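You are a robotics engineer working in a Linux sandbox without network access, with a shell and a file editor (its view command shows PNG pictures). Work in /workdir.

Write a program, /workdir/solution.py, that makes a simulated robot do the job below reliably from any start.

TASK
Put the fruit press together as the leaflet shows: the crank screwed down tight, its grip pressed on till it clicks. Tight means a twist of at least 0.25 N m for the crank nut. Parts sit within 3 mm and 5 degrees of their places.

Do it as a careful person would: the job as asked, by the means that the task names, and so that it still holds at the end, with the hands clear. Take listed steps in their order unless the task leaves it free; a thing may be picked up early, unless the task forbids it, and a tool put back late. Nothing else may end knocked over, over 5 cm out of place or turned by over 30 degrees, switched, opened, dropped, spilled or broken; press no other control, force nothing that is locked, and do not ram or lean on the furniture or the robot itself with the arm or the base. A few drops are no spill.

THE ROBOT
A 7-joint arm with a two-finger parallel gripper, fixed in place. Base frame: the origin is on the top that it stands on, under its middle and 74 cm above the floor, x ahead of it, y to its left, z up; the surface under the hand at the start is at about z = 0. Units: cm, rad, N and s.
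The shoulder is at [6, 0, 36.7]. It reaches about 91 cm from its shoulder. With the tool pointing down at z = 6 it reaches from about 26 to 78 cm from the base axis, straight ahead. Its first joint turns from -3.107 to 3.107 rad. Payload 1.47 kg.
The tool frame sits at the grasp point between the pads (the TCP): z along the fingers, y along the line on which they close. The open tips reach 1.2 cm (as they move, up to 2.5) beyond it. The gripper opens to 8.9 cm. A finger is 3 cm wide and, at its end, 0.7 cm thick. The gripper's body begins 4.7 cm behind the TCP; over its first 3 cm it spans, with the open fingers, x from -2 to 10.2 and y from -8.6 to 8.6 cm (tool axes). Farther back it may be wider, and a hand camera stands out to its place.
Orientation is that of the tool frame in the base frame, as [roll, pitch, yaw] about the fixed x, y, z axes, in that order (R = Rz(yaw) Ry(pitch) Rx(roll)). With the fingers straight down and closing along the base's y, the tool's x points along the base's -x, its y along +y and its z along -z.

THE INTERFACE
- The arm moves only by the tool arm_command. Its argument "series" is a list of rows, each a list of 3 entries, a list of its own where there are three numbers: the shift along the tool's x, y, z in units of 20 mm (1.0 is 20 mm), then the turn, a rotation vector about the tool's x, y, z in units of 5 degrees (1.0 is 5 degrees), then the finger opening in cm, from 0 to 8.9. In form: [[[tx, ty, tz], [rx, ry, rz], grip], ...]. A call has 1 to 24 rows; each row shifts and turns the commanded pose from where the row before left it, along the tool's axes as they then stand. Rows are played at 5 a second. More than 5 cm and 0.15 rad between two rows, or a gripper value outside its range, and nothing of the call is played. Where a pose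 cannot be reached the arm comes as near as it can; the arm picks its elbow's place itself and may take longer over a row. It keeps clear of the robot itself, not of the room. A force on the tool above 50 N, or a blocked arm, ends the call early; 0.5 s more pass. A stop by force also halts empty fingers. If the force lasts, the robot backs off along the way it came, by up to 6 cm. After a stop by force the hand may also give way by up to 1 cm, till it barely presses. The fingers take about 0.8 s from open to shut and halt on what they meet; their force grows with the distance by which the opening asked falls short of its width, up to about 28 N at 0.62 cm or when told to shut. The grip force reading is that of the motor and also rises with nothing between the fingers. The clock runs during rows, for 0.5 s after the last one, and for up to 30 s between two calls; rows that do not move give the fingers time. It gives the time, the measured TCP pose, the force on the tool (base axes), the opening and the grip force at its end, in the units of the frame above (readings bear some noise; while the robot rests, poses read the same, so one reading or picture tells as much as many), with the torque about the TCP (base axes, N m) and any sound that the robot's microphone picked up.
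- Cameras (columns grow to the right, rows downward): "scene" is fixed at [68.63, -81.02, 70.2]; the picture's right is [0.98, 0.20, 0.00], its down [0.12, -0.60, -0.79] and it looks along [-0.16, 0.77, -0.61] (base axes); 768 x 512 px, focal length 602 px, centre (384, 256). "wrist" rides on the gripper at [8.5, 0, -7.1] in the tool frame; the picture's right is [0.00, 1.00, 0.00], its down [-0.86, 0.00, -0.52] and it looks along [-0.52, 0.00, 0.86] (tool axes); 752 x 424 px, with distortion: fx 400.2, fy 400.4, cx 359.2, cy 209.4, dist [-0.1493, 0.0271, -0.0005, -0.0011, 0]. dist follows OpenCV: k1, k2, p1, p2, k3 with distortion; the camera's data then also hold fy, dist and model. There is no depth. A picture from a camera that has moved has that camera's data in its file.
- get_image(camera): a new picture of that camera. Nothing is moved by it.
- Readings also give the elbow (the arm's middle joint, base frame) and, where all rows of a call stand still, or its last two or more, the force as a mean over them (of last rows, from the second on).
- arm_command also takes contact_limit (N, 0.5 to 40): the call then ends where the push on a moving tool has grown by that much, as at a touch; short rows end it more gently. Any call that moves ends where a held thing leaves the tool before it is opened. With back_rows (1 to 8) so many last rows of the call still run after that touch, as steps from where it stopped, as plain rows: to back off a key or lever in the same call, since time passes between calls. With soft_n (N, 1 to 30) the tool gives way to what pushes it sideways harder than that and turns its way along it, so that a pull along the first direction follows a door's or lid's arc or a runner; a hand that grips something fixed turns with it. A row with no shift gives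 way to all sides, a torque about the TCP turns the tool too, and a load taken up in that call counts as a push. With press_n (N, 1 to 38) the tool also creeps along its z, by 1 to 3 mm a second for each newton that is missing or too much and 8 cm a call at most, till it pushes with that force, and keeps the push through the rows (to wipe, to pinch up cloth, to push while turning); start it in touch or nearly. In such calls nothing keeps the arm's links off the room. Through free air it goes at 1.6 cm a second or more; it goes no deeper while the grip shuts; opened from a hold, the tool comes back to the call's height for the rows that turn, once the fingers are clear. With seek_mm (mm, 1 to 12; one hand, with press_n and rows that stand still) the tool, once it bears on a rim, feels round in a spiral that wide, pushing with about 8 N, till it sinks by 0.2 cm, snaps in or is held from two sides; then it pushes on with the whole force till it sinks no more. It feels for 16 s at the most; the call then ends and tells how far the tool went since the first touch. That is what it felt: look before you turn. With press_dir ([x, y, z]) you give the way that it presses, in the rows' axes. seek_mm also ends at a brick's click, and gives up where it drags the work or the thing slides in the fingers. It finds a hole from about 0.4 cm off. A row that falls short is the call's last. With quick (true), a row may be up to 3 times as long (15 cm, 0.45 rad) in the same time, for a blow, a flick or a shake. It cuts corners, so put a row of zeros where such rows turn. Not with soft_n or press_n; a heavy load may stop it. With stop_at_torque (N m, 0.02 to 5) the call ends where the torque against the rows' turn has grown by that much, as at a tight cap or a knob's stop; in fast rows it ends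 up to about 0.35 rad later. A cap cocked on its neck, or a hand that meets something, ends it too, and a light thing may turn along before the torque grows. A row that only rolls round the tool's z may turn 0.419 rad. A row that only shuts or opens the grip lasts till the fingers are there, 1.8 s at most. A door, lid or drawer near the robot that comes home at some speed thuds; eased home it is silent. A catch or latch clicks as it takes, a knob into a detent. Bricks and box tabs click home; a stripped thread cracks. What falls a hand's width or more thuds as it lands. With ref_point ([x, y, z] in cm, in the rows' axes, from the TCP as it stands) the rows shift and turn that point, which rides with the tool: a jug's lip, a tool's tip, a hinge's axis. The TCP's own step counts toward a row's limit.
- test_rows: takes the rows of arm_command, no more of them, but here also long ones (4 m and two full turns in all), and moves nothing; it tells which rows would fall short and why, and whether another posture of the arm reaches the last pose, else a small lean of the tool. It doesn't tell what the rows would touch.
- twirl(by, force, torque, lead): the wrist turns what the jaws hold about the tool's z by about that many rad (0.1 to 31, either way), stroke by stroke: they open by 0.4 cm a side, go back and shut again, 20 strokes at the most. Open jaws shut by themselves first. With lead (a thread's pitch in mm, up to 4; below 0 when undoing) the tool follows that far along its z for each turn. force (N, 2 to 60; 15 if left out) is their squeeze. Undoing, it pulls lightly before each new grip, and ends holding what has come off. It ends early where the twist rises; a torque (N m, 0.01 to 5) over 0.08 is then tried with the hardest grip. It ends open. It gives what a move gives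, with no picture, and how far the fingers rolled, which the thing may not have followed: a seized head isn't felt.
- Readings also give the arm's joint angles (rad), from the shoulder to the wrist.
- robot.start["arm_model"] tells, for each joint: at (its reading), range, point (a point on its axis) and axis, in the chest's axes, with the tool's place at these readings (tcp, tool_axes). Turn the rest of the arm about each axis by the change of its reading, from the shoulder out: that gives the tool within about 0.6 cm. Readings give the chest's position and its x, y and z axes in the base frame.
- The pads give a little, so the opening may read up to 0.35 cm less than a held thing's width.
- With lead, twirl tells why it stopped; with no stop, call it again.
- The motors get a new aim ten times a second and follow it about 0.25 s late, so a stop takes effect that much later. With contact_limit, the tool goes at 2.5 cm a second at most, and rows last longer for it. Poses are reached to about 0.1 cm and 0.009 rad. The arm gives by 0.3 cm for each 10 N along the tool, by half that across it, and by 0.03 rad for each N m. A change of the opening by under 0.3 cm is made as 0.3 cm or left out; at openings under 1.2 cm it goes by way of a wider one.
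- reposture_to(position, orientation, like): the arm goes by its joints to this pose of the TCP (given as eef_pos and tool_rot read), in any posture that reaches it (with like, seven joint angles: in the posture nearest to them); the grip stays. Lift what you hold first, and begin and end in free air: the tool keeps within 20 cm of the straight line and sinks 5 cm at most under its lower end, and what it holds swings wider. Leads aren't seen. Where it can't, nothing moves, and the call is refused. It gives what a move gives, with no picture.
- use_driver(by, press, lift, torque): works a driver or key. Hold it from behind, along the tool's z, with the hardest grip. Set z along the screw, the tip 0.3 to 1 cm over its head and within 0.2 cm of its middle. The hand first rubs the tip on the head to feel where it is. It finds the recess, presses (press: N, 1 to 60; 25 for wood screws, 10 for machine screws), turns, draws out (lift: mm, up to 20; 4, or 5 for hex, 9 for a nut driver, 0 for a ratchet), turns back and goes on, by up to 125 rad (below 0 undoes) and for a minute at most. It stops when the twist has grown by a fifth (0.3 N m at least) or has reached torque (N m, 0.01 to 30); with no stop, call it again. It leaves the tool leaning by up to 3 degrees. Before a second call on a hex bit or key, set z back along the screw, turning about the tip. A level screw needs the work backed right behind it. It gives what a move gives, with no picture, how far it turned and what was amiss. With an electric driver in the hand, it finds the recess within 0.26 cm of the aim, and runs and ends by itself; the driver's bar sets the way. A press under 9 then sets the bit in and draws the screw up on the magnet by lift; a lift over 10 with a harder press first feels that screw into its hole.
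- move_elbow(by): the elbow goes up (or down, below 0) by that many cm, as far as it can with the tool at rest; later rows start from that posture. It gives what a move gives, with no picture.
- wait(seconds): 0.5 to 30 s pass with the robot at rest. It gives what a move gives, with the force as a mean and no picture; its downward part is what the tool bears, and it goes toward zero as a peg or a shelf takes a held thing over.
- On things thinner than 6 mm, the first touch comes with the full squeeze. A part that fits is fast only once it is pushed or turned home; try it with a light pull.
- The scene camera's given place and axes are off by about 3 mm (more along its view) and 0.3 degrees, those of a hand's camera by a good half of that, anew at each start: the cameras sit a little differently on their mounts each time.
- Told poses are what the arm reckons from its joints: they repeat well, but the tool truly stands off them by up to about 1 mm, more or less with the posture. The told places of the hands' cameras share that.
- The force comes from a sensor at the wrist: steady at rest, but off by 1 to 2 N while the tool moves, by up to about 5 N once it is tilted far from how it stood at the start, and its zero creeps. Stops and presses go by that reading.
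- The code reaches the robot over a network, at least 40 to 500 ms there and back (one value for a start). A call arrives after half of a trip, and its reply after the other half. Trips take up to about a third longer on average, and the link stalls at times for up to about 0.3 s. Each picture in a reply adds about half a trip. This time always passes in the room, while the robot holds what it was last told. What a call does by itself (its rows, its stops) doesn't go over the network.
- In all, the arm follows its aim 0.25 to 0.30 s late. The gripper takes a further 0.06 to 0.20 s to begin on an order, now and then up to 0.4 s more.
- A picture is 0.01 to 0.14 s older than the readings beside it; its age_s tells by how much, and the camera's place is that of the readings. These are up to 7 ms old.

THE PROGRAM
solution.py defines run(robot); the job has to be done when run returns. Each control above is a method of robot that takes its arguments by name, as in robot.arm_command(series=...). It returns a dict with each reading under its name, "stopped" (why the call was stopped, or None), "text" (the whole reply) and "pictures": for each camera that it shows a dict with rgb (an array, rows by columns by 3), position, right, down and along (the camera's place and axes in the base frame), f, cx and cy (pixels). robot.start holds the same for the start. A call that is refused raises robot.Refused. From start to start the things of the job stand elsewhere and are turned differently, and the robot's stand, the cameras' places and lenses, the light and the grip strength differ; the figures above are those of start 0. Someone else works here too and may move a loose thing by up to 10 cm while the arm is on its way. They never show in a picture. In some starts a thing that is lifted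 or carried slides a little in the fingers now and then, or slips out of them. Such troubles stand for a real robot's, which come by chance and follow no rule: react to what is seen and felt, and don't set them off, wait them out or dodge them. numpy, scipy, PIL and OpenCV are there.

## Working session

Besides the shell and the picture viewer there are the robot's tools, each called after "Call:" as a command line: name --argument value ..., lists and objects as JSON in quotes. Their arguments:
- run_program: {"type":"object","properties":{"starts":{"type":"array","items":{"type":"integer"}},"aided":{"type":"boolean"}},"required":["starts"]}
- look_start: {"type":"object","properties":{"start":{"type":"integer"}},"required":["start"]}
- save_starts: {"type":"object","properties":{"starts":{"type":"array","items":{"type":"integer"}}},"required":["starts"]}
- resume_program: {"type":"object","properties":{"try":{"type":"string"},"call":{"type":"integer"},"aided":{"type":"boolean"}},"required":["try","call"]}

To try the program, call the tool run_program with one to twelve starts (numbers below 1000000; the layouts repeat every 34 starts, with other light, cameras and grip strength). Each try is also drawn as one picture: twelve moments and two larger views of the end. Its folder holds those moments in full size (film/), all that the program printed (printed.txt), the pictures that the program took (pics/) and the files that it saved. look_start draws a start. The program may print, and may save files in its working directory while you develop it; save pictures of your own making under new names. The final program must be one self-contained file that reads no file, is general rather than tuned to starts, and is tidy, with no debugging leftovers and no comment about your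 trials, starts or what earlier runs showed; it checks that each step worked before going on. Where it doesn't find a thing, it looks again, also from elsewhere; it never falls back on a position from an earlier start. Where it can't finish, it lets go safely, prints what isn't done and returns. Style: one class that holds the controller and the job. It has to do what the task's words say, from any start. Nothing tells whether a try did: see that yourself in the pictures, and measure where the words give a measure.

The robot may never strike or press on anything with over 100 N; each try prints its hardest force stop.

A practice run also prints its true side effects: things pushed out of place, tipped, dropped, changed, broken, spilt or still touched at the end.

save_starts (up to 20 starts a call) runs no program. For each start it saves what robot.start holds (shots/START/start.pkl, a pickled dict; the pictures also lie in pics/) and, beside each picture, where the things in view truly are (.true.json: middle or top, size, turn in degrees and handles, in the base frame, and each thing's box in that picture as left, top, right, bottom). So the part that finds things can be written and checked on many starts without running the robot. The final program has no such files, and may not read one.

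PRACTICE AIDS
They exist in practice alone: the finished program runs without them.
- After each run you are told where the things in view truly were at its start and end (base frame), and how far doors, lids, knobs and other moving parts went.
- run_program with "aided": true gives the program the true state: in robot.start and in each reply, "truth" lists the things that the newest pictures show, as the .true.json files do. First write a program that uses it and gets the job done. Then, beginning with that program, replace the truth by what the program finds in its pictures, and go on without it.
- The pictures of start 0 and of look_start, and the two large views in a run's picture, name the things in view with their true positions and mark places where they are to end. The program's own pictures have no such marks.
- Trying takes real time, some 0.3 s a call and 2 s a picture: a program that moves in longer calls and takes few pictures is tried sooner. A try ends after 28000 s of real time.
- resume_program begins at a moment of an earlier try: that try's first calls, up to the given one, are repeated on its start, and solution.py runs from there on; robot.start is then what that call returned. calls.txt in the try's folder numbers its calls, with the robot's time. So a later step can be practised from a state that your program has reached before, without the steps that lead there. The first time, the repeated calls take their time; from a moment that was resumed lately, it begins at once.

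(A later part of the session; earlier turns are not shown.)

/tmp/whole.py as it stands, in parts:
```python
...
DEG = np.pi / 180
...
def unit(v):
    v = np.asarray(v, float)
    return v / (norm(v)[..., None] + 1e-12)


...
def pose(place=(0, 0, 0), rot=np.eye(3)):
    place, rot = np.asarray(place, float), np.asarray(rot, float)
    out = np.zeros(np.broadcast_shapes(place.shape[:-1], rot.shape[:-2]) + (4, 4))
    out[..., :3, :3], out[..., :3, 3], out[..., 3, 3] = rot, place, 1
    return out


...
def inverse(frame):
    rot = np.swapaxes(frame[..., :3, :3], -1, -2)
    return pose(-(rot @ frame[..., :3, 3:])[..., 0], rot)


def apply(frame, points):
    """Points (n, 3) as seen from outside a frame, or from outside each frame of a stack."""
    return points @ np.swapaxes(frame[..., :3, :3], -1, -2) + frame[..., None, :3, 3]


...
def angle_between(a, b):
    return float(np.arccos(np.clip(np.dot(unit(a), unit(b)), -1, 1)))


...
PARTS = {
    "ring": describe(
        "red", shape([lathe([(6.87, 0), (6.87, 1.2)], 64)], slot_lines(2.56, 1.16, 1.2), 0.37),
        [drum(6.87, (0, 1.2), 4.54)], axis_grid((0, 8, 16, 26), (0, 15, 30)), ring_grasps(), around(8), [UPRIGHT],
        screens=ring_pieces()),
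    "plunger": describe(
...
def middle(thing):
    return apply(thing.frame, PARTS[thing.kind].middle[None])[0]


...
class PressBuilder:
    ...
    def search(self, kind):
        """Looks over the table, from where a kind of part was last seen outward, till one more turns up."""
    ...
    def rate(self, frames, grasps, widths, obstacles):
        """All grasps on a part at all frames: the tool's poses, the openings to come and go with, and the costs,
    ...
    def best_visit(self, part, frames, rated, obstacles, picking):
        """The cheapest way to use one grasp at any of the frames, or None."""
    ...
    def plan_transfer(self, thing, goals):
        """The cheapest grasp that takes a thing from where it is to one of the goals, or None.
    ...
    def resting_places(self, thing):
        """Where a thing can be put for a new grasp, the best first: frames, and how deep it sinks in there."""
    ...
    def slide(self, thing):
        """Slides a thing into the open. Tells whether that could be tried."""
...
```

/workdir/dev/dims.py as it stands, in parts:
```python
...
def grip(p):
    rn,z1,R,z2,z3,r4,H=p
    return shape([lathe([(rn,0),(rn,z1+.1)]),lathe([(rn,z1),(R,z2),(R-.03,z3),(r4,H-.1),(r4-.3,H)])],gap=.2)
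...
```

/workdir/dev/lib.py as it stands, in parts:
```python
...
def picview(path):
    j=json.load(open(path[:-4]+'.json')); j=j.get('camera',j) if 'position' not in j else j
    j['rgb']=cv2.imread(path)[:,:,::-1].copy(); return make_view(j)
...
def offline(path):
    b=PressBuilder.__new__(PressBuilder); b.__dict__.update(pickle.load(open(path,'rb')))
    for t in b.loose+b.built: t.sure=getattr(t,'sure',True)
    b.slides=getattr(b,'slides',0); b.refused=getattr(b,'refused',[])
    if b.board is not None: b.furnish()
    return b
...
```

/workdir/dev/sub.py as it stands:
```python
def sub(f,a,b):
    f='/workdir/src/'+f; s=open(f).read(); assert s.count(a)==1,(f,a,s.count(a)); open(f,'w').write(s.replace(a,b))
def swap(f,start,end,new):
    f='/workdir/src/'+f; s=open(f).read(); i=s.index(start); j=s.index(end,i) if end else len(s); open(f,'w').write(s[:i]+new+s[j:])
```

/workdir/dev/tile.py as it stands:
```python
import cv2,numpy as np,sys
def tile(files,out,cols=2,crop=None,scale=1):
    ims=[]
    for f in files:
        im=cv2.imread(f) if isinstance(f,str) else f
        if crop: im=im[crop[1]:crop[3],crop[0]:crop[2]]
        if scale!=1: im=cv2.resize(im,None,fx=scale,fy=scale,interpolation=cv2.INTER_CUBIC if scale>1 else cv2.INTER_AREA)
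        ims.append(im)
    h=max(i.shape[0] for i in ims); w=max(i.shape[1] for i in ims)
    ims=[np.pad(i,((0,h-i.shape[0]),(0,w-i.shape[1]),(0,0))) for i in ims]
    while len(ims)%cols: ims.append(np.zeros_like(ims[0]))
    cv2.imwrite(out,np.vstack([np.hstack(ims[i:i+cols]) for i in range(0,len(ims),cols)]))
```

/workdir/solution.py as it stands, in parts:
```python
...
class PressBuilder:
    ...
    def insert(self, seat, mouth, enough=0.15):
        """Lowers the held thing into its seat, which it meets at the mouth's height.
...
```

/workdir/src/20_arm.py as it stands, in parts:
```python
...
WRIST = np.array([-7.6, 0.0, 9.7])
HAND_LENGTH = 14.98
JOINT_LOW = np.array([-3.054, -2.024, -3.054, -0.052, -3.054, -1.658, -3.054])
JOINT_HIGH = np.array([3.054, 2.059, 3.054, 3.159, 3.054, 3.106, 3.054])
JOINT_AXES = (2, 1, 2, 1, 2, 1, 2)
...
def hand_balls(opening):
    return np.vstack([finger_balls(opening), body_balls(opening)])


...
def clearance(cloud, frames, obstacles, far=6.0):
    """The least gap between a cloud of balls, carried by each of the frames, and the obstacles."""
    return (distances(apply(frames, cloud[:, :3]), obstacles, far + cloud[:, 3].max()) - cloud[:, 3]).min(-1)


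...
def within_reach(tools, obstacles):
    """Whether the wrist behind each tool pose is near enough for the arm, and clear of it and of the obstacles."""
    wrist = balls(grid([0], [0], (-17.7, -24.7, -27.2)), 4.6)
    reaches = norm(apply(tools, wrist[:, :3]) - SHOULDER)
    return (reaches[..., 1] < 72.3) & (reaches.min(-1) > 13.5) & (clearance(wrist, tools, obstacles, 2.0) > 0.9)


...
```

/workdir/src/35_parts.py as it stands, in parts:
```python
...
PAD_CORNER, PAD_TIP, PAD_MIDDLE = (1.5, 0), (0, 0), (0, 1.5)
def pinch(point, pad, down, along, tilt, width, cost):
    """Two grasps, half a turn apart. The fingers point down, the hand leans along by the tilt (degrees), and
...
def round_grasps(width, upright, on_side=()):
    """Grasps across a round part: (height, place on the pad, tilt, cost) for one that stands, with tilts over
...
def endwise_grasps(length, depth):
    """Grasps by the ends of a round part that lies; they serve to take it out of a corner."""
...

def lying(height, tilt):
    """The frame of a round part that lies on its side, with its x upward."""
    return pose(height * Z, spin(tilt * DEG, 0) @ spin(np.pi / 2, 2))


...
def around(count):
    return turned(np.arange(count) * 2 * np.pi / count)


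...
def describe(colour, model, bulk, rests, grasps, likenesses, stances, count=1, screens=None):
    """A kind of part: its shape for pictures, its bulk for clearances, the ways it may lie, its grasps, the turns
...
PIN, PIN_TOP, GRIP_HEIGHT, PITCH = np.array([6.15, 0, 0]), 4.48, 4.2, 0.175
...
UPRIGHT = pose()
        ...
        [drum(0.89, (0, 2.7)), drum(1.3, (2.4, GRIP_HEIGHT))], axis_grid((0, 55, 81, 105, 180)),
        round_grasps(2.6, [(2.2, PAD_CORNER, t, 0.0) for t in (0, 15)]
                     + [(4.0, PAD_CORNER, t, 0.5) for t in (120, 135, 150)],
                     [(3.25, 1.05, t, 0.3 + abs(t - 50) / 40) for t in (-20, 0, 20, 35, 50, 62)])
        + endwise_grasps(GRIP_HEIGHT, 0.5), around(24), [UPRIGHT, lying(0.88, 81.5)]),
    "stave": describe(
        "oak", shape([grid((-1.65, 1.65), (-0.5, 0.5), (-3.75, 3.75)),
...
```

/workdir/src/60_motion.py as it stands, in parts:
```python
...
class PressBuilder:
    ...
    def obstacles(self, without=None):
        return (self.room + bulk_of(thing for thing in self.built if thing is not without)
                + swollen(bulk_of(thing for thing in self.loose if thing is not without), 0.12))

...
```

Call:
resume_program --try "041_start136" --call 940 --aided true

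```text
start 136: the program ran to its end; ended at 1619 s after 23 calls; force stops 0; side effects: fp grip is still touched; picture: runs/042_start136/film.png
truly, at the start (base frame, cm): oak stave middle [24.8, 50.0, 0.5], turned 177.0 degrees; oak stave middle [19.4, 35.4, 1.9], turned 139.0 degrees; oak stave middle [28.8, 23.7, 3.5], turned -135.0 degrees; oak stave middle [32.9, 20.2, 1.9], turned -134.0 degrees; oak stave middle [32.1, 20.4, 3.3], turned 168.0 degrees; oak stave middle [26.1, 27.1, 3.3], turned -159.0 degrees; oak stave middle [25.7, 15.6, 1.9], turned -114.0 degrees; oak stave middle [42.0, 18.1, 1.9], turned 131.0 degrees; slotted ring middle [52.6, -22.9, 2.0], turned -173.0 degrees; pressing plunger middle [76.9, -23.9, 7.0], turned -109.0 degrees; spacer block middle [61.2, -35.0, 2.9], turned -76.0 degrees; thrust washer middle [26.7, 7.2, 1.8], turned 158.0 degrees; crank nut middle [69.3, -12.6, 2.7], turned 47.0 degrees; crank grip middle [17.6, 13.1, 2.6], turned 149.0 degrees; press pan middle [41.5, -0.9, 11.1], turned -45.0 degrees; fruit press board middle [44.2, 1.8, 1.6], turned -45.0 degrees
truly, at the end (base frame, cm): oak stave middle [43.7, -5.0, 10.2], turned 1.0 degrees; oak stave middle [43.6, 6.1, 10.2], turned -179.0 degrees; oak stave middle [47.6, -3.2, 10.3], turned 46.0 degrees; oak stave middle [39.8, -3.4, 10.2], turned 136.0 degrees; oak stave middle [49.2, 0.6, 10.2], turned 91.0 degrees; oak stave middle [47.6, 4.5, 10.2], turned 136.0 degrees; oak stave middle [38.2, 0.5, 10.2], turned 91.0 degrees; oak stave middle [39.7, 4.4, 10.3], turned -134.0 degrees; slotted ring middle [43.5, 0.3, 14.7], turned -89.0 degrees; pressing plunger middle [44.0, 0.8, 10.4], turned -178.0 degrees; spacer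 block middle [44.0, 0.7, 17.5], turned -37.0 degrees; thrust washer middle [44.0, 0.8, 19.4], turned -48.0 degrees; crank nut middle [42.1, 0.3, 9.4], turned 90.0 degrees; crank grip middle [36.3, -2.8, 25.6], turned -94.0 degrees; press pan middle [43.0, -0.1, 11.1], turned -44.0 degrees; fruit press board middle [44.2, 1.8, 1.6], turned -45.0 degrees
[[ 0.13  0.99  0.11 36.07]
 [ 0.75 -0.17  0.64 -4.09]
 [ 0.64  0.   -0.76 28.9 ]
 [ 0.    0.    0.    1.  ]] [-0.4 -1.  -0.6] [ 0.14 -0.05 -0.01] 2.6
     {'name': 'crank nut', 'centre': [42.1, 0.3, 9.4], 'yaw': 90.0, 'tilt': 90}
     {'name': 'crank grip', 'centre': [36.2, -2.6, 26.7], 'yaw': -94.0, 'tilt': 14}
0 0.0 [ 0.02 -0.02 -1.19] [-0.2 -0.9 -1. ] [ 0.16 -0.04  0.  ] 2.6
     {'name': 'crank nut', 'centre': [42.1, 0.3, 9.4], 'yaw': 90.0, 'tilt': 90}
     {'name': 'crank grip', 'centre': [36.2, -2.6, 25.5], 'yaw': -94.0, 'tilt': 14}
1 0.0 [ 0.16  0.02 -1.14] [-0.4 -0.9 -0.9] [ 0.16 -0.06 -0.01] 2.6
     {'name': 'crank nut', 'centre': [42.1, 0.3, 9.4], 'yaw': 90.0, 'tilt': 90}
     {'name': 'crank grip', 'centre': [36.3, -2.6, 25.6], 'yaw': -94.0, 'tilt': 14}
2 0.0 [ 0.1   0.15 -1.14] [-0.4 -1.1 -0.9] [ 0.18 -0.05 -0.01] 2.6
     {'name': 'crank nut', 'centre': [42.1, 0.3, 9.4], 'yaw': 90.0, 'tilt': 90}
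     {'name': 'crank grip', 'centre': [36.3, -2.5, 25.6], 'yaw': -94.0, 'tilt': 14}
3 0.0 [-0.07  0.07 -1.11] [-0.4 -0.8 -0.9] [ 0.14 -0.06 -0.02] 2.6
     {'name': 'crank nut', 'centre': [42.1, 0.3, 9.4], 'yaw': 90.0, 'tilt': 90}
     {'name': 'crank grip', 'centre': [36.1, -2.5, 25.6], 'yaw': -94.0, 'tilt': 14}
4 0.0 [-0.13  0.02 -1.11] [-0.5 -1.  -1.1] [ 0.18 -0.07 -0.03] 2.6
     {'name': 'crank nut', 'centre': [42.1, 0.3, 9.4], 'yaw': 90.0, 'tilt': 90}
     {'name': 'crank grip', 'centre': [36.0, -2.6, 25.6], 'yaw': -94.0, 'tilt': 13}
5 0.0 [-0.09 -0.11 -1.09] [-0.4 -0.9 -1. ] [ 0.17 -0.07 -0.02] 2.6
     {'name': 'crank nut', 'centre': [42.1, 0.3, 9.4], 'yaw': 90.0, 'tilt': 90}
     {'name': 'crank grip', 'centre': [36.1, -2.7, 25.6], 'yaw': -94.0, 'tilt': 13}
6 0.0 [ 0.08 -0.16 -1.14] [-0.6 -1.  -1. ] [ 0.16 -0.08 -0.03] 2.6
     {'name': 'crank nut', 'centre': [42.1, 0.3, 9.4], 'yaw': 90.0, 'tilt': 90}
     {'name': 'crank grip', 'centre': [36.3, -2.8, 25.6], 'yaw': -94.0, 'tilt': 13}
```

```bash
cd /workdir && cp dev/final_041.py solution.py; ls runs/042_start136/pics | head; python3 - <<'E'
import sys,glob; sys.path.insert(0,'/workdir/dev')
from tile import tile
P=sorted(glob.glob('/workdir/runs/042_start136/pics/*wrist.png'))
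R='/workdir/runs/041_start136/pics/'
tile([R+'1002_wrist.png',R+'1007_wrist.png',R+'1010_wrist.png',P[1]],'/workdir/dev/a.png',4,(290,200,440,350),3)
import cv2,numpy as np
im=cv2.imread('/workdir/dev/a.png'); cv2.imwrite('/workdir/dev/a.png',(255*(im/255.)**.6).astype(np.uint8))
E
```

```text
1005_wrist.json
1005_wrist.png
1006_scene.json
1006_scene.png
1008_wrist.json
1008_wrist.png
1011_wrist.json
1011_wrist.png
1014_wrist.json
1014_wrist.png
```

View /workdir/dev/a.png

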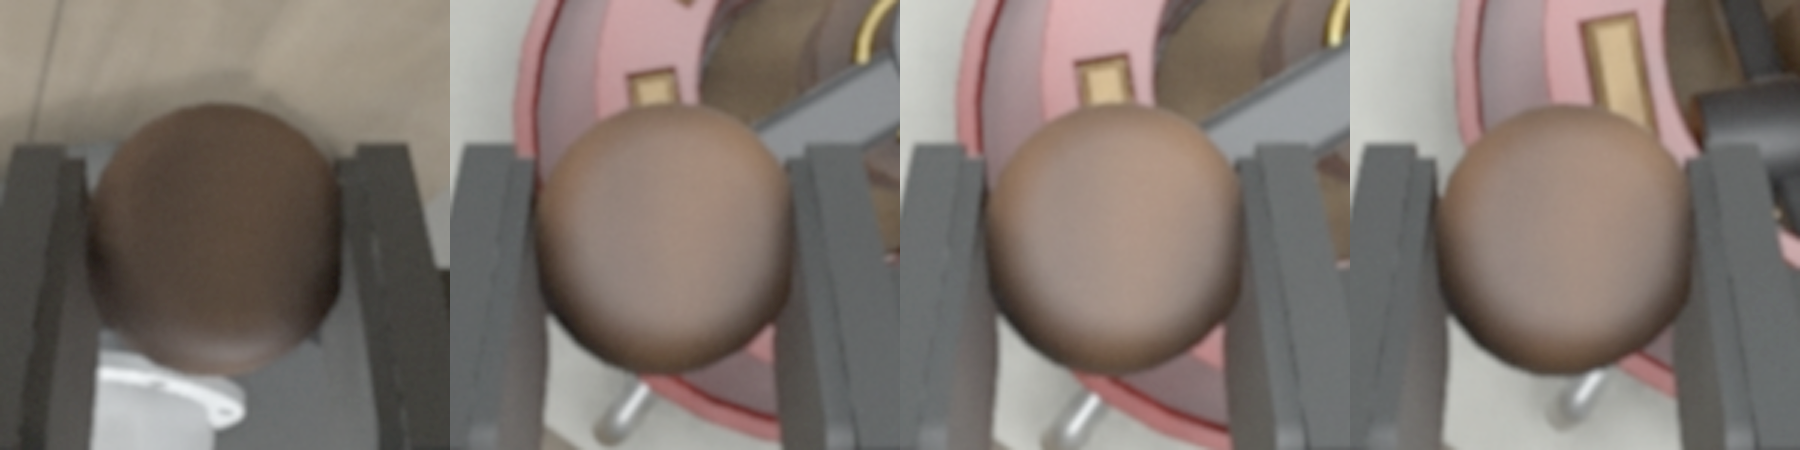

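```bash
cd /workdir && cat > dev/t29.py <<'E'
exec(open('/workdir/dev/lib.py').read())
R='/workdir/runs/041_start136/pics/'
v0=picview(R+'000_wrist.png')
mount=pose((8.5,0,-7.1),np.array([[0,1,0],[-.857,0,-.515],[-.515,0,.857]]).T)
for n in (973,996,1002,1010):
    v=picview(R+'%d_wrist.png'%n); t=v.frame@inverse(mount); print(n,t[:3,3],'z',t[:3,2],'tilt %.1f'%(angle_between(t[:3,2],-Z)/DEG),'y',t[:3,1])
part=PARTS['grip']
t=picview(R+'1010_wrist.png').frame@inverse(mount)
for k,(g,c) in enumerate(zip(part.grasps,part.costs)):
    f=t@inverse(g); cam=(g@mount)
    los=unit(np.array([0,0,3.2])-cam[:3,3])
    print(k,'cost %.2f'%c,'w',part.widths[k],'tilt at put %.0f'%(angle_between(f[:3,2],Z)/DEG),apply(f,part.middle[None])[0],'angle of sight to axis %.0f'%(angle_between(los,-Z)/DEG),'tool tilt %.0f'%(angle_between(g[:3,2],-Z)/DEG))
E
python3 dev/t29.py; grep -h "plan_transfer(grip" runs/0[34]*/log.txt | grep -o "t[0-9]* q.*-> plan(grip g[0-9]*" | sed 's/ q.*-> plan(grip//' | awk '{t=substr($1,2); c=(t<30)?"up":(t>150)?"down":"lying"; print c,$2}' | sort | uniq -c; grep -h "plan_transfer(grip" runs/0[34]*/log.txt | grep -o " t[0-9]* " | sort | uniq -c | sort -k2.2n | tr '\n' ' '
```

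```text
973 [ 39.408 -28.157   3.922] z [ 0.097 -0.116 -0.988] tilt 8.7 y [ 0.693 -0.705  0.151]
996 [ 42.793 -30.641   7.616] z [-0.364  0.338 -0.867] tilt 29.8 y [-0.541 -0.835 -0.098]
1002 [ 41.021 -29.03   20.39 ] z [-0.367  0.335 -0.868] tilt 29.8 y [-0.534 -0.84  -0.098]
1010 [36.115 -3.989 29.249] z [ 0.111  0.633 -0.766] tilt 40.0 y [ 0.986 -0.165  0.006]
0 cost 0.00 w 2.6 tilt at put 40 [36.401 -2.352 27.269] angle of sight to axis 45 tool tilt 0
1 cost 0.00 w 2.6 tilt at put 40 [36.401 -2.352 27.269] angle of sight to axis 45 tool tilt 0
2 cost 0.00 w 2.6 tilt at put 55 [36.521 -1.623 27.641] angle of sight to axis 57 tool tilt 15
3 cost 0.00 w 2.6 tilt at put 25 [36.324 -2.84  26.606] angle of sight to axis 31 tool tilt 15
4 cost 0.50 w 2.6 tilt at put 80 [36.271 -3.107 27.866] angle of sight to axis 80 tool tilt 120
5 cost 0.50 w 2.6 tilt at put 160 [36.321 -2.8   28.127] angle of sight to axis 165 tool tilt 120
6 cost 0.50 w 2.6 tilt at put 95 [36.259 -3.165 28.276] angle of sight to axis 95 tool tilt 135
7 cost 0.50 w 2.6 tilt at put 175 [36.255 -3.188 28.256] angle of sight to axis 180 tool tilt 135
8 cost 0.50 w 2.6 tilt at put 110 [36.258 -3.158 28.634] angle of sight to axis 110 tool tilt 150
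9 cost 0.50 w 2.6 tilt at put 170 [36.197 -3.536 28.312] angle of sight to axis 164 tool tilt 150
10 cost 2.05 w 2.6 tilt at put 150 [36.509 -1.61  29.831] angle of sight to axis 150 tool tilt 110
11 cost 2.05 w 2.6 tilt at put 70 [35.966 -4.968 26.974] angle of sight to axis 62 tool tilt 110
12 cost 1.55 w 2.6 tilt at put 50 [36.317 -2.815 28.375] angle of sight to axis 50 tool tilt 90
13 cost 1.55 w 2.6 tilt at put 130 [36.231 -3.344 27.925] angle of sight to axis 139 tool tilt 90
14 cost 1.05 w 2.6 tilt at put 30 [36.332 -2.745 27.839] angle of sight to axis 29 tool tilt 70
15 cost 1.05 w 2.6 tilt at put 110 [36.317 -2.836 27.761] angle of sight to axis 118 tool tilt 70
16 cost 0.68 w 2.6 tilt at put 15 [36.362 -2.575 27.471] angle of sight to axis 14 tool tilt 55
17 cost 0.68 w 2.6 tilt at put 95 [36.373 -2.508 27.528] angle of sight to axis 102 tool tilt 55
18 cost 0.30 w 2.6 tilt at put 0 [36.408 -2.317 27.16 ] angle of sight to axis 1 tool tilt 40
19 cost 0.30 w 2.6 tilt at put 80 [36.418 -2.252 27.216] angle of sight to axis 86 tool tilt 40
20 cost 0.60 w 2.6 tilt at put 12 [36.452 -2.059 26.967] angle of sight to axis 13 tool tilt 28
21 cost 0.60 w 2.6 tilt at put 68 [36.444 -2.109 26.924] angle of sight to axis 73 tool tilt 28
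22 cost 2.00 w 4.2 tilt at put 90 [36.322 -2.806 27.819] angle of sight to axis 95 tool tilt 90
23 cost 2.00 w 4.2 tilt at put 90 [36.322 -2.806 27.819] angle of sight to axis 95 tool tilt 90
24 cost 2.38 w 4.2 tilt at put 90 [36.458 -1.971 28.381] angle of sight to axis 95 tool tilt 90
25 cost 2.38 w 4.2 tilt at put 90 [36.211 -3.498 27.082] angle of sight to axis 95 tool tilt 90
26 cost 2.75 w 4.2 tilt at put 90 [36.473 -1.877 28.408] angle of sight to axis 95 tool tilt 90
27 cost 2.75 w 4.2 tilt at put 90 [36.204 -3.541 26.994] angle of sight to axis 95 tool tilt 90
28 cost 3.12 w 4.2 tilt at put 90 [36.477 -1.856 28.344] angle of sight to axis 95 tool tilt 90
29 cost 3.12 w 4.2 tilt at put 90 [36.214 -3.482 26.961] angle of sight to axis 95 tool tilt 90
30 cost 2.00 w 4.2 tilt at put 90 [36.322 -2.806 27.819] angle of sight to axis 95 tool tilt 90
31 cost 2.00 w 4.2 tilt at put 90 [36.322 -2.806 27.819] angle of sight to axis 95 tool tilt 90
32 cost 2.38 w 4.2 tilt at put 90 [36.458 -1.971 28.381] angle of sight to axis 95 tool tilt 90
33 cost 2.38 w 4.2 tilt at put 90 [36.211 -3.498 27.082] angle of sight to axis 95 tool tilt 90
34 cost 2.75 w 4.2 tilt at put 90 [36.473 -1.877 28.408] angle of sight to axis 95 tool tilt 90
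35 cost 2.75 w 4.2 tilt at put 90 [36.204 -3.541 26.994] angle of sight to axis 95 tool tilt 90
36 cost 3.12 w 4.2 tilt at put 90 [36.477 -1.856 28.344] angle of sight to axis 95 tool tilt 90
37 cost 3.12 w 4.2 tilt at put 90 [36.214 -3.482 26.961] angle of sight to axis 95 tool tilt 90
      6 down g10
      5 down g15
      4 down g16
      3 down g17
     10 down g18
     10 down g19
      2 down g22
      1 down g23
      2 down g24
      3  t171        3  t83        4  t79        9  t180       13  t81       14  t80       20  t82  
```

```bash
cd /workdir && for f in runs/0{37,38,39,40}_*/log.txt; do python3 - $f <<'E'
import sys,re
L=open(sys.argv[1]).read().split('\n')
try: i=max(k for k,l in enumerate(L) if l.startswith('=== STEP 9'))
except ValueError: sys.exit()
out=[]
for l in L[i+1:]:
    if l.startswith('=== STEP'): break
    m=re.search(r'plan_transfer\(grip(\[.*?\]) (t\d+) (q[\d.]+).*-> (?:plan\(grip (g\d+)|None)',l)
    if m: out.append('%s %s %s'%(m.group(2),m.group(3),m.group(4)))
    m=re.search(r'sink\(arr, ([-\d.]+), ([\d.]+).*at \[(.*?)\] F \[(.*?)\]',l)
    if m: out.append('s%s:z%s'%(m.group(1),m.group(3).split()[2]))
    m=re.search(r'measure_held.*(q[\d.]+) w.*moved \[(.*?)\] \[(.*?)\]',l)
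    if m and abs(float(m.group(3).split()[1]))>2: out.append('rot%s'%m.group(3).split()[1])
    if 'slide(' in l and 'plan' not in l: out.append('SLIDE')
print(sys.argv[1][5:-8],' '.join(out))
E
done
```

```text
037_start10 t80 q0.79 g19 s1.25:z24.18 s1.25:z23.66 s0.10:z22.46
037_start12 t180 q0.86 None t180 q0.86 None t180 q0.86 None SLIDE t171 q0.62 None t171 q0.62 None t171 q0.62 None SLIDE t82 q0.78 g16 s1.25:z24.3 s1.25:z23.78 s0.10:z22.47
037_start13 t80 q0.75 g18 s1.25:z23.5 s0.10:z22.39
037_start14 t82 q0.84 g16 rot3.73 s1.25:z24.32 s1.25:z24.32 s1.25:z24.34 s1.25:z24.31 s1.25:z24.31 s1.25:z24.31 s1.25:z24.3 s1.25:z23.63 s0.10:z22.5
037_start17 t81 q0.93 g16 rot3.12 s1.25:z24.29 s1.25:z24.29 s1.25:z24.33 s1.25:z24.29 s1.25:z23.66 s0.10:z22.56
037_start4 t180 q0.89 None t180 q0.89 None t180 q0.89 None SLIDE t180 q0.94 None t180 q0.94 None t180 q0.94 None SLIDE SLIDE t81 q0.95 g15 s1.25:z23.72 s0.10:z22.54
037_start9 t82 q0.89 g10 s1.25:z24.21 s1.25:z23.68 s0.10:z22.91
038_start18 t82 q0.93 g15 s1.25:z23.62 s0.10:z22.5
038_start19 t82 q0.94 g15 t82 q0.92 None t82 q0.92 None t82 q0.92 g24 s-0.60:z0.82 t82 q0.89 g10 s1.25:z24.42 s1.25:z24.43 s1.25:z24.42 s1.25:z24.4 s1.25:z24.32 s1.25:z23.57 s0.10:z22.58
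038_start20 t82 q0.90 g18 s1.25:z24.2 s1.25:z24.21 s1.25:z24.22 s1.25:z23.47 s0.10:z22.36
038_start21 t79 q0.92 g18 s1.25:z24.25 s1.25:z24.26 s1.25:z24.26 s1.25:z24.25 s1.25:z24.27 s1.25:z23.55 s0.10:z22.41
038_start22 t80 q0.80 g18 s1.25:z24.26 s1.25:z24.25 s1.25:z24.24 s1.25:z24.25 s1.25:z24.24 s1.25:z23.92 s0.10:z23.39
038_start23 t81 q0.91 None t81 q0.91 None t81 q0.91 g24 s-0.60:z0.94 t82 q0.88 g19 s1.25:z24.33 s1.25:z24.35 s1.25:z24.32 s1.25:z24.33 s1.25:z23.65 s0.10:z22.55
038_start24 t81 q0.92 g19 s1.25:z23.62 s0.10:z22.48
038_start25 t79 q0.90 g10 rot2.97 s-0.60:z0.84 t80 q0.91 g18 s1.25:z24.29 s1.25:z24.3 s1.25:z24.29 s1.25:z24.3 s1.25:z24.3 s1.25:z24.3 s1.25:z24.29 s1.25:z24.28 s1.25:z23.57 s0.10:z22.46
039_start26 t81 q0.90 g19 s1.25:z24.34 s1.25:z24.32 s1.25:z24.33 s1.25:z23.54 s0.10:z22.54
039_start27 t81 q0.84 g18 s1.25:z24.26 s1.25:z24.23 s1.25:z24.25 s1.25:z24.23 s1.25:z24.21 s1.25:z24.24 s1.25:z23.68 s0.10:z22.51
039_start28 t82 q0.90 g19 s1.25:z24.31 s1.25:z24.34 s1.25:z24.34 s1.25:z24.35 s1.25:z23.88 s0.10:z22.54
039_start29 t81 q0.85 g15 rot-2.01 s1.25:z23.66 s0.10:z22.49
039_start31 t82 q0.88 g19 s1.25:z23.64 s0.10:z22.97
039_start32 t83 q0.89 None t83 q0.89 None t83 q0.89 g23 s-0.60:z0.77 t82 q0.86 g18 s1.25:z24.08 s0.10:z22.56
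039_start33 t80 q0.92 g18 s1.25:z23.71 s0.10:z22.57
040_start109 t80 q0.93 None t80 q0.93 None t80 q0.93 g22 s-0.60:z0.79 t82 q0.92 None t82 q0.92 None t82 q0.92 g22 s-0.60:z0.76 t82 q0.92 g10 s1.25:z24.38 s1.25:z24.39 s1.25:z24.39 s1.25:z24.4 s1.25:z23.61 s0.10:z22.52
040_start110 t81 q0.87 g19 s1.25:z24.2 s1.25:z24.19 s1.25:z24.19 s1.25:z24.19 s1.25:z24.18 s1.25:z24.19 s1.25:z23.58 s0.10:z22.49
040_start112 t81 q0.89 g19 s1.25:z23.63 s0.10:z22.47
040_start113 t81 q0.93 g10 s1.25:z23.69 s0.10:z22.58
040_start117 t82 q0.93 g17 s1.25:z23.67 s0.10:z23.32
040_start118 t79 q0.88 g18 rot-2.15 rot2.37 s1.25:z24.25 s1.25:z24.26 s1.25:z24.28 s1.25:z24.29 s1.25:z24.26 s1.25:z24.26 s1.25:z23.68 s0.10:z22.97
040_start124 t81 q0.94 g18 s1.25:z23.7 s0.10:z22.58
040_start132 t80 q0.91 g16 s1.25:z24.29 s1.25:z24.27 s1.25:z23.62 s0.10:z22.6
```

```bash
cd /workdir && sed -n 149,250p src/20_arm.py; grep -n "def top_points" -B2 -A45 src/*.py | cut -d- -f3- | head -80; sed -n 28,50p src/33_fixtures.py
```

```text
def finger_balls(opening, gap=0.5):
    half, tip = opening / 2, tip_reach(opening)
    pad = grid(spaced(-1.4, 1.4, gap), [half + 0.1, half + 0.58], spaced(tip - 3.9, tip - 0.1, gap))
    back = grid(spaced(-0.8, 0.8, gap), [half + 1.2], spaced(tip - 3.9, tip - 1.0, gap))
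    return both_sides(balls(np.vstack([pad, back]), 0.1))


def body_balls(opening, gap=1.2):
    """Balls over the finger links, the gripper's body and the camera."""
    joint = np.array([0, opening / 2 + 1.15, tip_reach(opening) - 4.55])
    knuckle = [0, np.interp(opening, (0, 3.3, 6, 8.9), (4.5, 6.1, 7.3, 8.1)),
               np.interp(opening, (0, 3.3, 6, 8.9), (-4.4, -5.0, -5.8, -7.0))]
    outer = np.vstack([np.linspace(joint, joint + [0, 1.6, -1.75], 4), np.linspace(joint + [0, 1.6, -1.75], knuckle, 4),
                       np.linspace(knuckle, [0, 4, -8.5], 4)])
    inner = np.vstack([np.linspace(joint, [0, 2, -7], 5)[:3] + side * X for side in (-0.7, 0.7)])
    shell = grid(spaced(-1, 1, gap / 2), spaced(-1, 1, gap / 4), spaced(-15, -5.6, gap))
    shell = shell[(np.abs(shell[:, :2]).max(1) > 0.99) | (shell[:, 2] > -5.7)]
    shell[:, 0] *= np.interp(shell[:, 2], (-15, -5.6), (2.8, 1.8))
    shell[:, 1] *= 4.0
    return np.vstack([both_sides(balls(np.vstack([outer, inner]), 0.75)), balls(shell, 0.9),
                      balls(grid([-4.8], [-0.9, 0.9], [-11.2, -10, -8.9]), 1.0),
                      balls(np.array([[9.3, -0.5, -8.4], [9.3, 0.5, -8.4]]), 1.8),
                      balls(np.linspace([4, 0, -11.8], [7.6, 0, -9.4], 4), 1.0),
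                      balls(grid([0], [-4.8, 4.8], [-16.4]), 1.3)])


def hand_balls(opening):
    return np.vstack([finger_balls(opening), body_balls(opening)])


def rough_hand_balls(opening):
    """A few large balls around the whole hand, for moves through free air."""
    half, tip = opening / 2, tip_reach(opening)
    fingers = balls(grid([-0.8, 0.8], [half + 0.5], tip - np.array([0.7, 2.3, 4.0])), 1.1)
    links = np.array([[0, half + 2.6, tip - 6.2, 1.5], [0, np.interp(opening, (0, 8.9), (4.3, 7.6)), tip - 7.7, 1.7]])
    body = balls(grid([0], [2.6], [-7.6, -10.5, -14]), np.array([3.4, 3.7, 4.0]))
    return np.vstack([both_sides(np.vstack([fingers, links, body])),
                      [[-4, 0, -10, 2.8], [9.3, 0, -8.4, 2.2], [5.5, 0, -10.8, 2.0]]])


def finger_solids(opening):
    """Convex solids over the fingers and their links, for what they hide from the hand's camera."""
    half, tip = opening / 2, tip_reach(opening)
    pad = np.vstack([grid((-1.55, 1.55), (half, half + 0.8), (tip - 4.1, tip + 0.03)),
                     grid((-1, 1), [half + 1.45], (tip - 4.1, tip - 0.8))])
    link = grid((-1.5, 1.5), (half + 0.2, half + 3.5), (tip - 7.5, tip - 3.8))
    return [solid(corners * [1, side, 1]) for corners in (pad, link) for side in (1, -1)]


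def block(xs, ys, zs):
    """An obstacle that is a box."""
    low, high = np.array([xs, ys, zs], float).T
    return Record(frame=pose((low + high) / 2), size=(high - low) / 2, bore=None)


def drum(radius, zs, bore=0.0, centre=(0, 0)):
    """An obstacle that is an upright cylinder or tube."""
    return Record(frame=pose((*centre, (zs[0] + zs[1]) / 2)), size=np.array([radius, radius, (zs[1] - zs[0]) / 2]),
                  bore=bore)


def placed(obstacles, frame):
    return [Record(frame=frame @ o.frame, size=o.size, bore=o.bore) for o in obstacles]


def swollen(obstacles, margin):
    return [Record(frame=o.frame, size=o.size + margin, bore=o.bore and o.bore - margin) for o in obstacles]


def distances(points, obstacles, far=6.0):
    """The distance from each point to the nearest obstacle, up to far; it is below zero inside one."""
    flat = points.reshape(-1, 3)
    out = np.full(len(flat), far)
    low, high = flat.min(0) - far, flat.max(0) + far
    for o in obstacles:
        centre, extent = o.frame[:3, 3], np.abs(o.frame[:3, :3]) @ o.size
        if (centre - extent > high).any() or (centre + extent < low).any():
            continue
        x, y, z = np.abs(o.frame[:3, :3].T @ (flat - centre).T)
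        if o.bore is None:
            a, b = x - o.size[0], y - o.size[1]
        else:
            radius = np.hypot(x, y)
            a, b = radius - o.size[0], (o.bore or -far) - radius
        c = z - o.size[2]
        outside = np.sqrt(np.maximum(a, 0) ** 2 + np.maximum(b, 0) ** 2 + np.maximum(c, 0) ** 2)
        out = np.minimum(out, outside + np.minimum(np.maximum(np.maximum(a, b), c), 0))
    return out.reshape(points.shape[:-1])


def clearance(cloud, frames, obstacles, far=6.0):
    """The least gap between a cloud of balls, carried by each of the frames, and the obstacles."""
    return (distances(apply(frames, cloud[:, :3]), obstacles, far + cloud[:, 3].max()) - cloud[:, 3]).min(-1)


TABLE = [block((-200, 200), (-200, 200), (-50, 0))]
STAND = [block((-15, 13.4), (-13.4, 22), (6.8, 10)), drum(12.0, (0, 7)), drum(6.0, (10, 120), centre=(-11.5, 17)),
         drum(6.4, (10, 12), centre=SHOULDER[:2]), drum(5.4, (10, 42), centre=SHOULDER[:2])]


def within_reach(tools, obstacles):
    """Whether the wrist behind each tool pose is near enough for the arm, and clear of it and of the obstacles."""


src/42_search.py:131:def top_points(thing):
    """Points on top of a thing, first those by which it can best be slid along: low and near its middle."""
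    part = PARTS[thing.kind]
    core = apply(thing.frame, part.core)
    columns = np.vstack([core, (core + core[0]) / 2])[:, None] + np.arange(12, -0.1, -0.05)[:, None] * Z
    inside = distances(columns, bulk_of([thing])) < 0
    tops = columns[np.arange(len(columns)), inside.argmax(1)][inside.any(1)]
    return tops[np.argsort(norm((tops - middle(thing))[:, :2]) + 0.5 * tops[:, 2])]


def points_behind(thing, way):
    """Points from which a fingertip would push a thing along a way, the lowest first."""
    part = PARTS[thing.kind]
    centre, skin = apply(thing.frame, part.core).mean(0), apply(thing.frame, part.shape.points)
    skin = skin[np.abs((skin - centre) @ np.cross(Z, way)) < 1.5]
    back, low = ((skin - centre) @ way).min(), skin[:, 2].min() + 0.28
    heights = spaced(low, np.clip(skin[:, 2].max() - 0.4, low, low + 2.4), 0.4)
    return np.array([np.append((centre + (back - gap) * way)[:2], height) for height in heights for gap in (1.0, 1.7)])


def quality(part, frame, views, screens=()):
    """From 0 to 1, how well the pictures bear out a part at a frame; less if little of it is in sight."""
    share, found = support(part.shape, frame, views, part.colour, screens).T
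    return (share * found).sum() / (share.sum() + 0.1)


def overlap(part, frame, obstacles):
    return (distances(apply(frame, part.core), obstacles) < 0).mean()


def detect(kind, views, low, high, solid_things, others, count, random):
    """Up to count parts of a kind within a box, the surest first. Others are parts that are known to be there."""
    part, found = PARTS[kind], []
    taken = solid_things + bulk_of(others)
    for _ in range(3):
        screens, before = screens_of(others + found), len(found)
        frames = propose(part, views, low, high, taken, 3 + 2 * (count - before), random)
        frames = [fit(part.shape, frame, views, part.colour, (5, 4, 3, 2, 2, 1.5), screens=screens) for frame in frames]
        scored = [(quality(part, frame, views, screens), frame) for frame in frames]
        scored.sort(key=lambda pair: -pair[0])
        for score, frame in scored:
            if score > max(0.5, scored[0][0] - 0.2) and len(found) < count and overlap(part, frame, taken) < 0.12:
                found.append(new_thing(kind, frame, score))
                taken = taken + placed(part.bulk, frame)
        if len(found) in (before, count):
            break
                                    for sides in [REST_BOX] + RACK_BOXES]
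PAN_BULK = [drum(9.8, (PAN_BOTTOM, 6.65), 9.1), drum(6.87, (PAN_BOTTOM, SLOT_TOP), 4.54),
            drum(9.8, (PAN_BOTTOM, PAN_FLOOR)), drum(0.6, (PAN_BOTTOM, SPINDLE_TOP)),
            block((-0.8, 0.8), (-12.6, -9), (2.4, 5)),
            *(drum(1.2, (BOARD_TOP, PAN_BOTTOM), centre=foot) for foot in grid((-5.2, 5.2), (-5.2, 5.2)))]
AWNING = [block((-200, 200), (-200, 200), (80, 120))]
SURROUNDINGS = [block((-150, 150), (39, 60), (0, 28)), block((-150, -62), (12, 60), (0, 75)),
                block((62, 150), (12, 60), (0, 75)), block((-150, -84), (-150, 60), (0, 120)),
                block((84, 150), (-150, 60), (0, 120))] + AWNING

# The leaflet's frame has its origin in the middle of its lower edge; it leans back on a prop.
LEAFLET_LEAN = 26.2 * DEG
LEAFLET_SHEET = turned(-LEAFLET_LEAN, 0)
LEAFLET = shape([], rectangle(LEAFLET_SHEET @ pose((0, 0, 14.75), spin(np.pi / 2, 0)), 42, 29.5,
                              -LEAFLET_SHEET[:3, 1]), 0.8)
LEAFLET_SOLIDS = [solid(np.vstack([grid((-21, 21), (0, 19), [0]), grid((-21, 21), [13], [26.4])]))]
LEAFLET_BULK = (placed([block((-21.3, 21.3), (-0.2, 1), (0, 29.8))], LEAFLET_SHEET)
                + [block((-21.3, 21.3), (3, 20), (0, 6)), block((-21.3, 21.3), (7, 20), (0, 14)),
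                   block((-21.3, 21.3), (11, 20), (0, 22))])
STAND_SOLIDS = [solid(grid((-15, 13.4), (-13.4, 22), (7, 10))),
                solid(lathe([(6, 10), (6, 42)], 12, (*SHOULDER[:2], 0)))]
```

```bash
cd /workdir && sed -n 248,275p src/20_arm.py; cat > dev/t30.py <<'E'
exec(open('/workdir/dev/lib.py').read())
part=PARTS['grip']
for run in ('037_start4','037_start12'):
    b=offline(glob.glob(f'/workdir/runs/{run}/state_s9_*.pkl')[0])
    t=[t for t in b.loose if t.kind=='grip'][0]; print(run,middle(t),t.frame[2,2],'pan',b.pan[:3,3])
    frames=t.frame@part.likenesses; obstacles=b.obstacles(t)
    tools,openings,costs=b.rate(frames,part.grasps,part.widths,obstacles)
    for g in range(len(part.grasps)):
        ok=np.isfinite(costs[:,g]).sum(); wr=within_reach(tools[:,g],obstacles).sum()
        room=clearance(hand_balls(part.widths[g]+.8),tools[:,g],obstacles,1.0)
        if (room>0).any(): print(g,'tilt %.0f'%(angle_between(tools[0,g,:3,2],-Z)/DEG),'reach',wr,'room',(room>0).sum(),'both',ok, 'visit',bool(b.best_visit(part,frames,[c[:,g] for c in (tools,openings,costs)],obstacles,True)))
E
python3 dev/t30.py
```

```text
def within_reach(tools, obstacles):
    """Whether the wrist behind each tool pose is near enough for the arm, and clear of it and of the obstacles."""
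    wrist = balls(grid([0], [0], (-17.7, -24.7, -27.2)), 4.6)
    reaches = norm(apply(tools, wrist[:, :3]) - SHOULDER)
    return (reaches[..., 1] < 72.3) & (reaches.min(-1) > 13.5) & (clearance(wrist, tools, obstacles, 2.0) > 0.9)


def arm_clearance(joints, cloud, obstacles):
    """The least gap between the arm and the obstacles, or between the arm and itself or its hand."""
    centres, tool = link_balls(joints), tool_pose(joints)
    outside = (distances(centres[..., 1:, :], obstacles, 14.0) - LINK_RADII[1:]).min(-1)
    hand = apply(tool, cloud[:, :3])
    ends = np.concatenate([hand, centres[..., 7:, :]], -2)
    upper = norm(ends[..., None, :] - centres[..., None, :2, :]) - LINK_RADII[:2]
    upper = (upper.min(-1) - np.concatenate([cloud[:, 3], LINK_RADII[7:]])).min(-1)
    top = (norm(ends - SHOULDER) - 8.0 - np.concatenate([cloud[:, 3], LINK_RADII[7:]])).min(-1)
    fore = ((norm(hand[..., None, :] - centres[..., None, 2:7, :]) - LINK_RADII[2:7]).min(-1) - cloud[:, 3]).min(-1)
    return np.minimum(np.minimum(outside, top), np.minimum(upper, fore + 1.0))


037_start4 [ 14.11  -13.648   2.102] -0.9999961494560373 pan [ 30.018 -30.029   0.005]
5 tilt 60 reach 11 room 3 both 3 visit True
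7 tilt 45 reach 16 room 5 both 4 visit True
8 tilt 30 reach 19 room 3 both 3 visit True
9 tilt 30 reach 19 room 5 both 5 visit True
037_start12 [28.925  8.922  2.121] -0.9999918961965714 pan [44.991 25.092 -0.005]
5 tilt 60 reach 12 room 10 both 9 visit True
6 tilt 45 reach 17 room 9 both 7 visit True
7 tilt 45 reach 17 room 16 both 12 visit True
8 tilt 30 reach 23 room 12 both 11 visit True
9 tilt 30 reach 23 room 14 both 13 visit True
```

```bash
cd /workdir && python3 - <<'E'
exec(open('/workdir/dev/sub.py').read())
sub('35_parts.py','''def lying(height, tilt):''','''def grip_grasps():
    """By the knob, by the ends, and by the shank, which serves to lay down a grip that stands on its head.
    Those in which the hand's camera looks along the grip cost more, since it can't see it tilt there."""
    out = round_grasps(2.6, [(2.2, PAD_CORNER, t, 0.0) for t in (0, 15)],
                       [(3.25, 1.05, t, 0.3 + abs(t - 50) / 40) for t in (-20, 0, 20, 35, 50, 62)])
    out = [(frame, width, cost + 0.8 * (abs(unit(apply(frame, CAMERA_PLACE[None])[0] - 3.2 * Z)[2]) > 0.93))
           for frame, width, cost in out]
    for height, side, tilt in ((1.7, -0.7, 35), (1.5, -0.6, 45), (1.25, -0.45, 53), (1.0, -0.3, 60), (0.6, 0, 68)):
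        out += pinch(height * Z, (side, 0), Z, X, tilt, 1.78, 0.2 + abs(tilt - 45) / 30)
    return out + endwise_grasps(GRIP_HEIGHT, 0.5)


def lying(height, tilt):''')
swap('35_parts.py','''        round_grasps(2.6, [(2.2, PAD_CORNER, t, 0.0) for t in (0, 15)]
                     + [(4.0''','''    "stave": describe(''','''        grip_grasps(), around(24), [UPRIGHT, lying(0.88, 81.5)]),
''')
sub('20_arm.py','''HAND_LENGTH = 14.98
''','''HAND_LENGTH = 14.98
CAMERA_PLACE = np.array([8.5, 0.0, -7.1])
''')
E
sed -n 140,200p src/35_parts.py; cat > dev/t30.py <<'E'
exec(open('/workdir/dev/lib.py').read())
part=PARTS['grip']
print(len(part.grasps),part.costs,part.widths)
for run,at in (('037_start4',None),('037_start12',None),('037_start4',(9,-12.8))):
    b=offline(glob.glob(f'/workdir/runs/{run}/state_s9_*.pkl')[0])
    t=[t for t in b.loose if t.kind=='grip'][0]
    if at: t.frame[:2,3]=at
    print(run,middle(t),t.frame[2,2],'pan',b.pan[:3,3])
    frames=t.frame@part.likenesses; obstacles=b.obstacles(t)
    tools,openings,costs=b.rate(frames,part.grasps,part.widths,obstacles)
    for g in range(len(part.grasps)):
        ok=np.isfinite(costs[:,g]).sum(); wr=within_reach(tools[:,g],obstacles).sum()
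        room=clearance(hand_balls(part.widths[g]+.8),tools[:,g],obstacles,1.0)
        if (room>0).any(): print(g,'tilt %.0f'%(angle_between(tools[0,g,:3,2],-Z)/DEG),'reach',wr,'room',(room>0).sum(),'both',ok, 'visit',bool(b.best_visit(part,frames,[c[:,g] for c in (tools,openings,costs)],obstacles,True)))
    for p,_ in b.resting_places(t):
        plan=b.plan_transfer(t,p); print('  plan',plan and (plan.grasp,plan.cost,angle_between(plan.put.tool[:3,2],-Z)/DEG))
E
python3 dev/t30.py
```

```text
PIN, PIN_TOP, GRIP_HEIGHT, PITCH = np.array([6.15, 0, 0]), 4.48, 4.2, 0.175
CRANK_BAR = ((-3.35, 7.12), (-0.63, 0.63), (1.38, 2.43))
GRIP_SEAT = pose(PIN + 2.5 * Z)
UPRIGHT = pose()
PARTS = {
    "ring": describe(
        "red", shape([lathe([(6.87, 0), (6.87, 1.2)], 64)], slot_lines(2.56, 1.16, 1.2), 0.37),
        [drum(6.87, (0, 1.2), 4.54)], axis_grid((0, 8, 16, 26), (0, 15, 30)), ring_grasps(), around(8), [UPRIGHT],
        screens=ring_pieces()),
    "plunger": describe(
        "oak", shape([lathe([(4.35, 0), (4.35, 1.2)], 48), lathe([(1.6, 1.1), (1.6, 11.2)])], circle(0.68, 11.2), 0.37),
        [drum(4.35, (0, 1.2)), drum(1.6, (0, 11.2))], axis_grid((0, 10, 20, 60, 75, 90, 105, 180)),
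        round_grasps(3.2, [(h, PAD_MIDDLE, t, t / 90 + h - 9.3) for h in (9.3, 10.2) for t in (0, 20, 35, 50, 65)],
                     [(9.3, 1.4, t, 1.5) for t in (20, 45)]), around(24), [UPRIGHT]),
    "spacer": describe(
        "brown", shape([bevelled_disc(2.38, 3, 0.1)], circle(0.68, 3) + circle(0.68, 0, -Z)),
        [drum(2.4, (0, 3))], axis_grid((0, 15, 30, 90)),
        round_grasps(4.8, [(h, PAD_CORNER, t, t / 60 + h / 2) for h in (0.4, 1.3) for t in (0, 15, 30, 45, 55, 66)],
                     [(1.5, 1.7, t, 0.5) for t in (25, 45)]) + endwise_grasps(3.0, 1.5),
        either_way_up(3), [UPRIGHT, lying(2.38, 90)]),
    "nut": describe(
        "iron", shape([lathe([(1.5, 0), (1.5, 2.52)]), bevelled_box(CRANK_BAR, 0.14),
                       lathe([(0.36, 2.3), (0.36, PIN_TOP)], 24, PIN)],
                      circle(0.62, 2.52) + circle(0.62, 0, -Z), 0.25),
        [drum(1.5, (0, 2.52)), block(*CRANK_BAR), drum(0.36, (2.4, PIN_TOP), centre=PIN[:2])],
        np.concatenate([euler_grid(range(0, 360, 10), [90], (-20, -6, 8, 172, 186, 200)),
                        euler_grid(range(0, 360, 10), (0, 45, 135, 180), (0, 180))]),
        nut_grasps(), around(1), [pose(1.48 * Z, spin(side * np.pi / 2, 0) @ spin(-side * 0.1, 2))
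                                  for side in (1, -1)]),
    "washer": describe(
        "brass", shape([bevelled_disc(1.7, 0.8, 0.07)], circle(0.73, 0.8) + circle(0.73, 0, -Z), 0.2),
        [drum(1.7, (0, 0.8), 0.68)], axis_grid((0, 20, 40, 65, 90)),
        round_grasps(3.4, [(h, PAD_CORNER, t, t / 30 + 3 * h) for h in (0.12, 0.3)
                           for t in (0, 10, 20, 32, 45, 56, 66)],
                     [(0.4, 1.2, t, 0.5) for t in (25, 45)]), either_way_up(0.8), [UPRIGHT]),
    "grip": describe(
        "brown", shape([lathe([(0.89, 0), (0.89, 2.23)]),
                        lathe([(0.89, 2.13), (1.3, 2.7), (1.28, 3.8), (1.05, 4.12), (0.75, GRIP_HEIGHT)])],
                       circle(0.4, 0, -Z), 0.2),
        [drum(0.89, (0, 2.7)), drum(1.3, (2.4, GRIP_HEIGHT))], axis_grid((0, 55, 81, 105, 180)),
        grip_grasps(), around(24), [UPRIGHT, lying(0.88, 81.5)]),
    "stave": describe(
        "oak", shape([grid((-1.65, 1.65), (-0.5, 0.5), (-3.75, 3.75)),
                      np.vstack([grid((-1.2, 1.2), (-0.5, 0.5), (-4.85, 4.85)),
                                 grid((-1, 1), (-0.3, 0.3), (-5.25, 5.25))])]),
        [block((-1.65, 1.65), (-0.5, 0.5), (-3.75, 3.75)), block((-1.2, 1.2), (-0.5, 0.5), (-5.25, 5.25))],
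        np.concatenate([euler_grid(range(0, 180, 10), (66, 78, 90, 102, 114), (-25, 0, 25)),
                        euler_grid(range(0, 180, 10), [90], (-55, 55, 90)), euler_grid(range(0, 180, 15), [0], [0]),
                        euler_grid(range(0, 360, 15), (25, 48), [0])]),
        stave_grasps(), np.array([UPRIGHT] + [turned(np.pi, axis) for axis in range(3)]),
        [pose(0.5 * Z, spin(np.pi / 2, 0))], 8),
}
CRANK = joined([(PARTS[kind].shape, PARTS[kind].screens, frame)
                for kind, frame in (("nut", UPRIGHT), ("grip", GRIP_SEAT))])


def stave_seats(slots):
    """The frames of a stave that stands in any of the slots."""
    return (slots[:, None] @ pose(STAVE_BODY / 2 * Z) @ PARTS["stave"].likenesses).reshape(-1, 4, 4)


42 [0.    0.    0.    0.    2.05  2.05  1.55  1.55  1.05  1.05  1.475 0.675 1.1   0.3   1.4   0.6   0.533 0.533 0.2   0.2   0.467 0.467 0.7   0.7   0.967 0.967 2.    2.
 2.375 2.375 2.75  2.75  3.125 3.125 2.    2.    2.375 2.375 2.75  2.75  3.125 3.125] [2.6  2.6  2.6  2.6  2.6  2.6  2.6  2.6  2.6  2.6  2.6  2.6  2.6  2.6  2.6  2.6  1.78 1.78 1.78 1.78 1.78 1.78 1.78 1.78 1.78 1.78 4.2  4.2  4.2  4.2  4.2  4.2  4.2
 4.2  4.2  4.2  4.2  4.2  4.2  4.2  4.2  4.2 ]
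037_start4 [ 14.11  -13.648   2.102] -0.9999961494560373 pan [ 30.018 -30.029   0.005]
16 tilt 35 reach 17 room 6 both 6 visit True
17 tilt 35 reach 17 room 7 both 7 visit True
18 tilt 45 reach 16 room 7 both 4 visit True
19 tilt 45 reach 16 room 9 both 8 visit True
21 tilt 53 reach 12 room 7 both 7 visit True
23 tilt 60 reach 11 room 7 both 7 visit True
25 tilt 68 reach 11 room 8 both 7 visit True
  plan None
  plan (np.int64(18), np.float64(2.730710241381198), 53.50000000008479)
037_start12 [28.925  8.922  2.121] -0.9999918961965714 pan [44.991 25.092 -0.005]
16 tilt 35 reach 19 room 17 both 15 visit True
17 tilt 35 reach 19 room 22 both 17 visit True
18 tilt 45 reach 17 room 20 both 16 visit True
19 tilt 45 reach 17 room 24 both 17 visit True
21 tilt 53 reach 13 room 14 both 13 visit True
23 tilt 60 reach 12 room 14 both 12 visit True
25 tilt 68 reach 11 room 12 both 11 visit True
  plan None
  plan (np.int64(18), np.float64(2.9090693497059523), 53.500000000084796)
037_start4 [  9.004 -12.795   2.102] -0.9999961494560373 pan [ 30.018 -30.029   0.005]
16 tilt 35 reach 17 room 4 both 3 visit True
17 tilt 35 reach 17 room 4 both 3 visit True
18 tilt 45 reach 16 room 5 both 4 visit True
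19 tilt 45 reach 16 room 5 both 5 visit True
21 tilt 53 reach 13 room 6 both 4 visit True
23 tilt 60 reach 11 room 8 both 4 visit True
25 tilt 68 reach 10 room 9 both 4 visit True
  plan None
  plan (np.int64(18), np.float64(2.528409740318927), 53.50000000008479)
```

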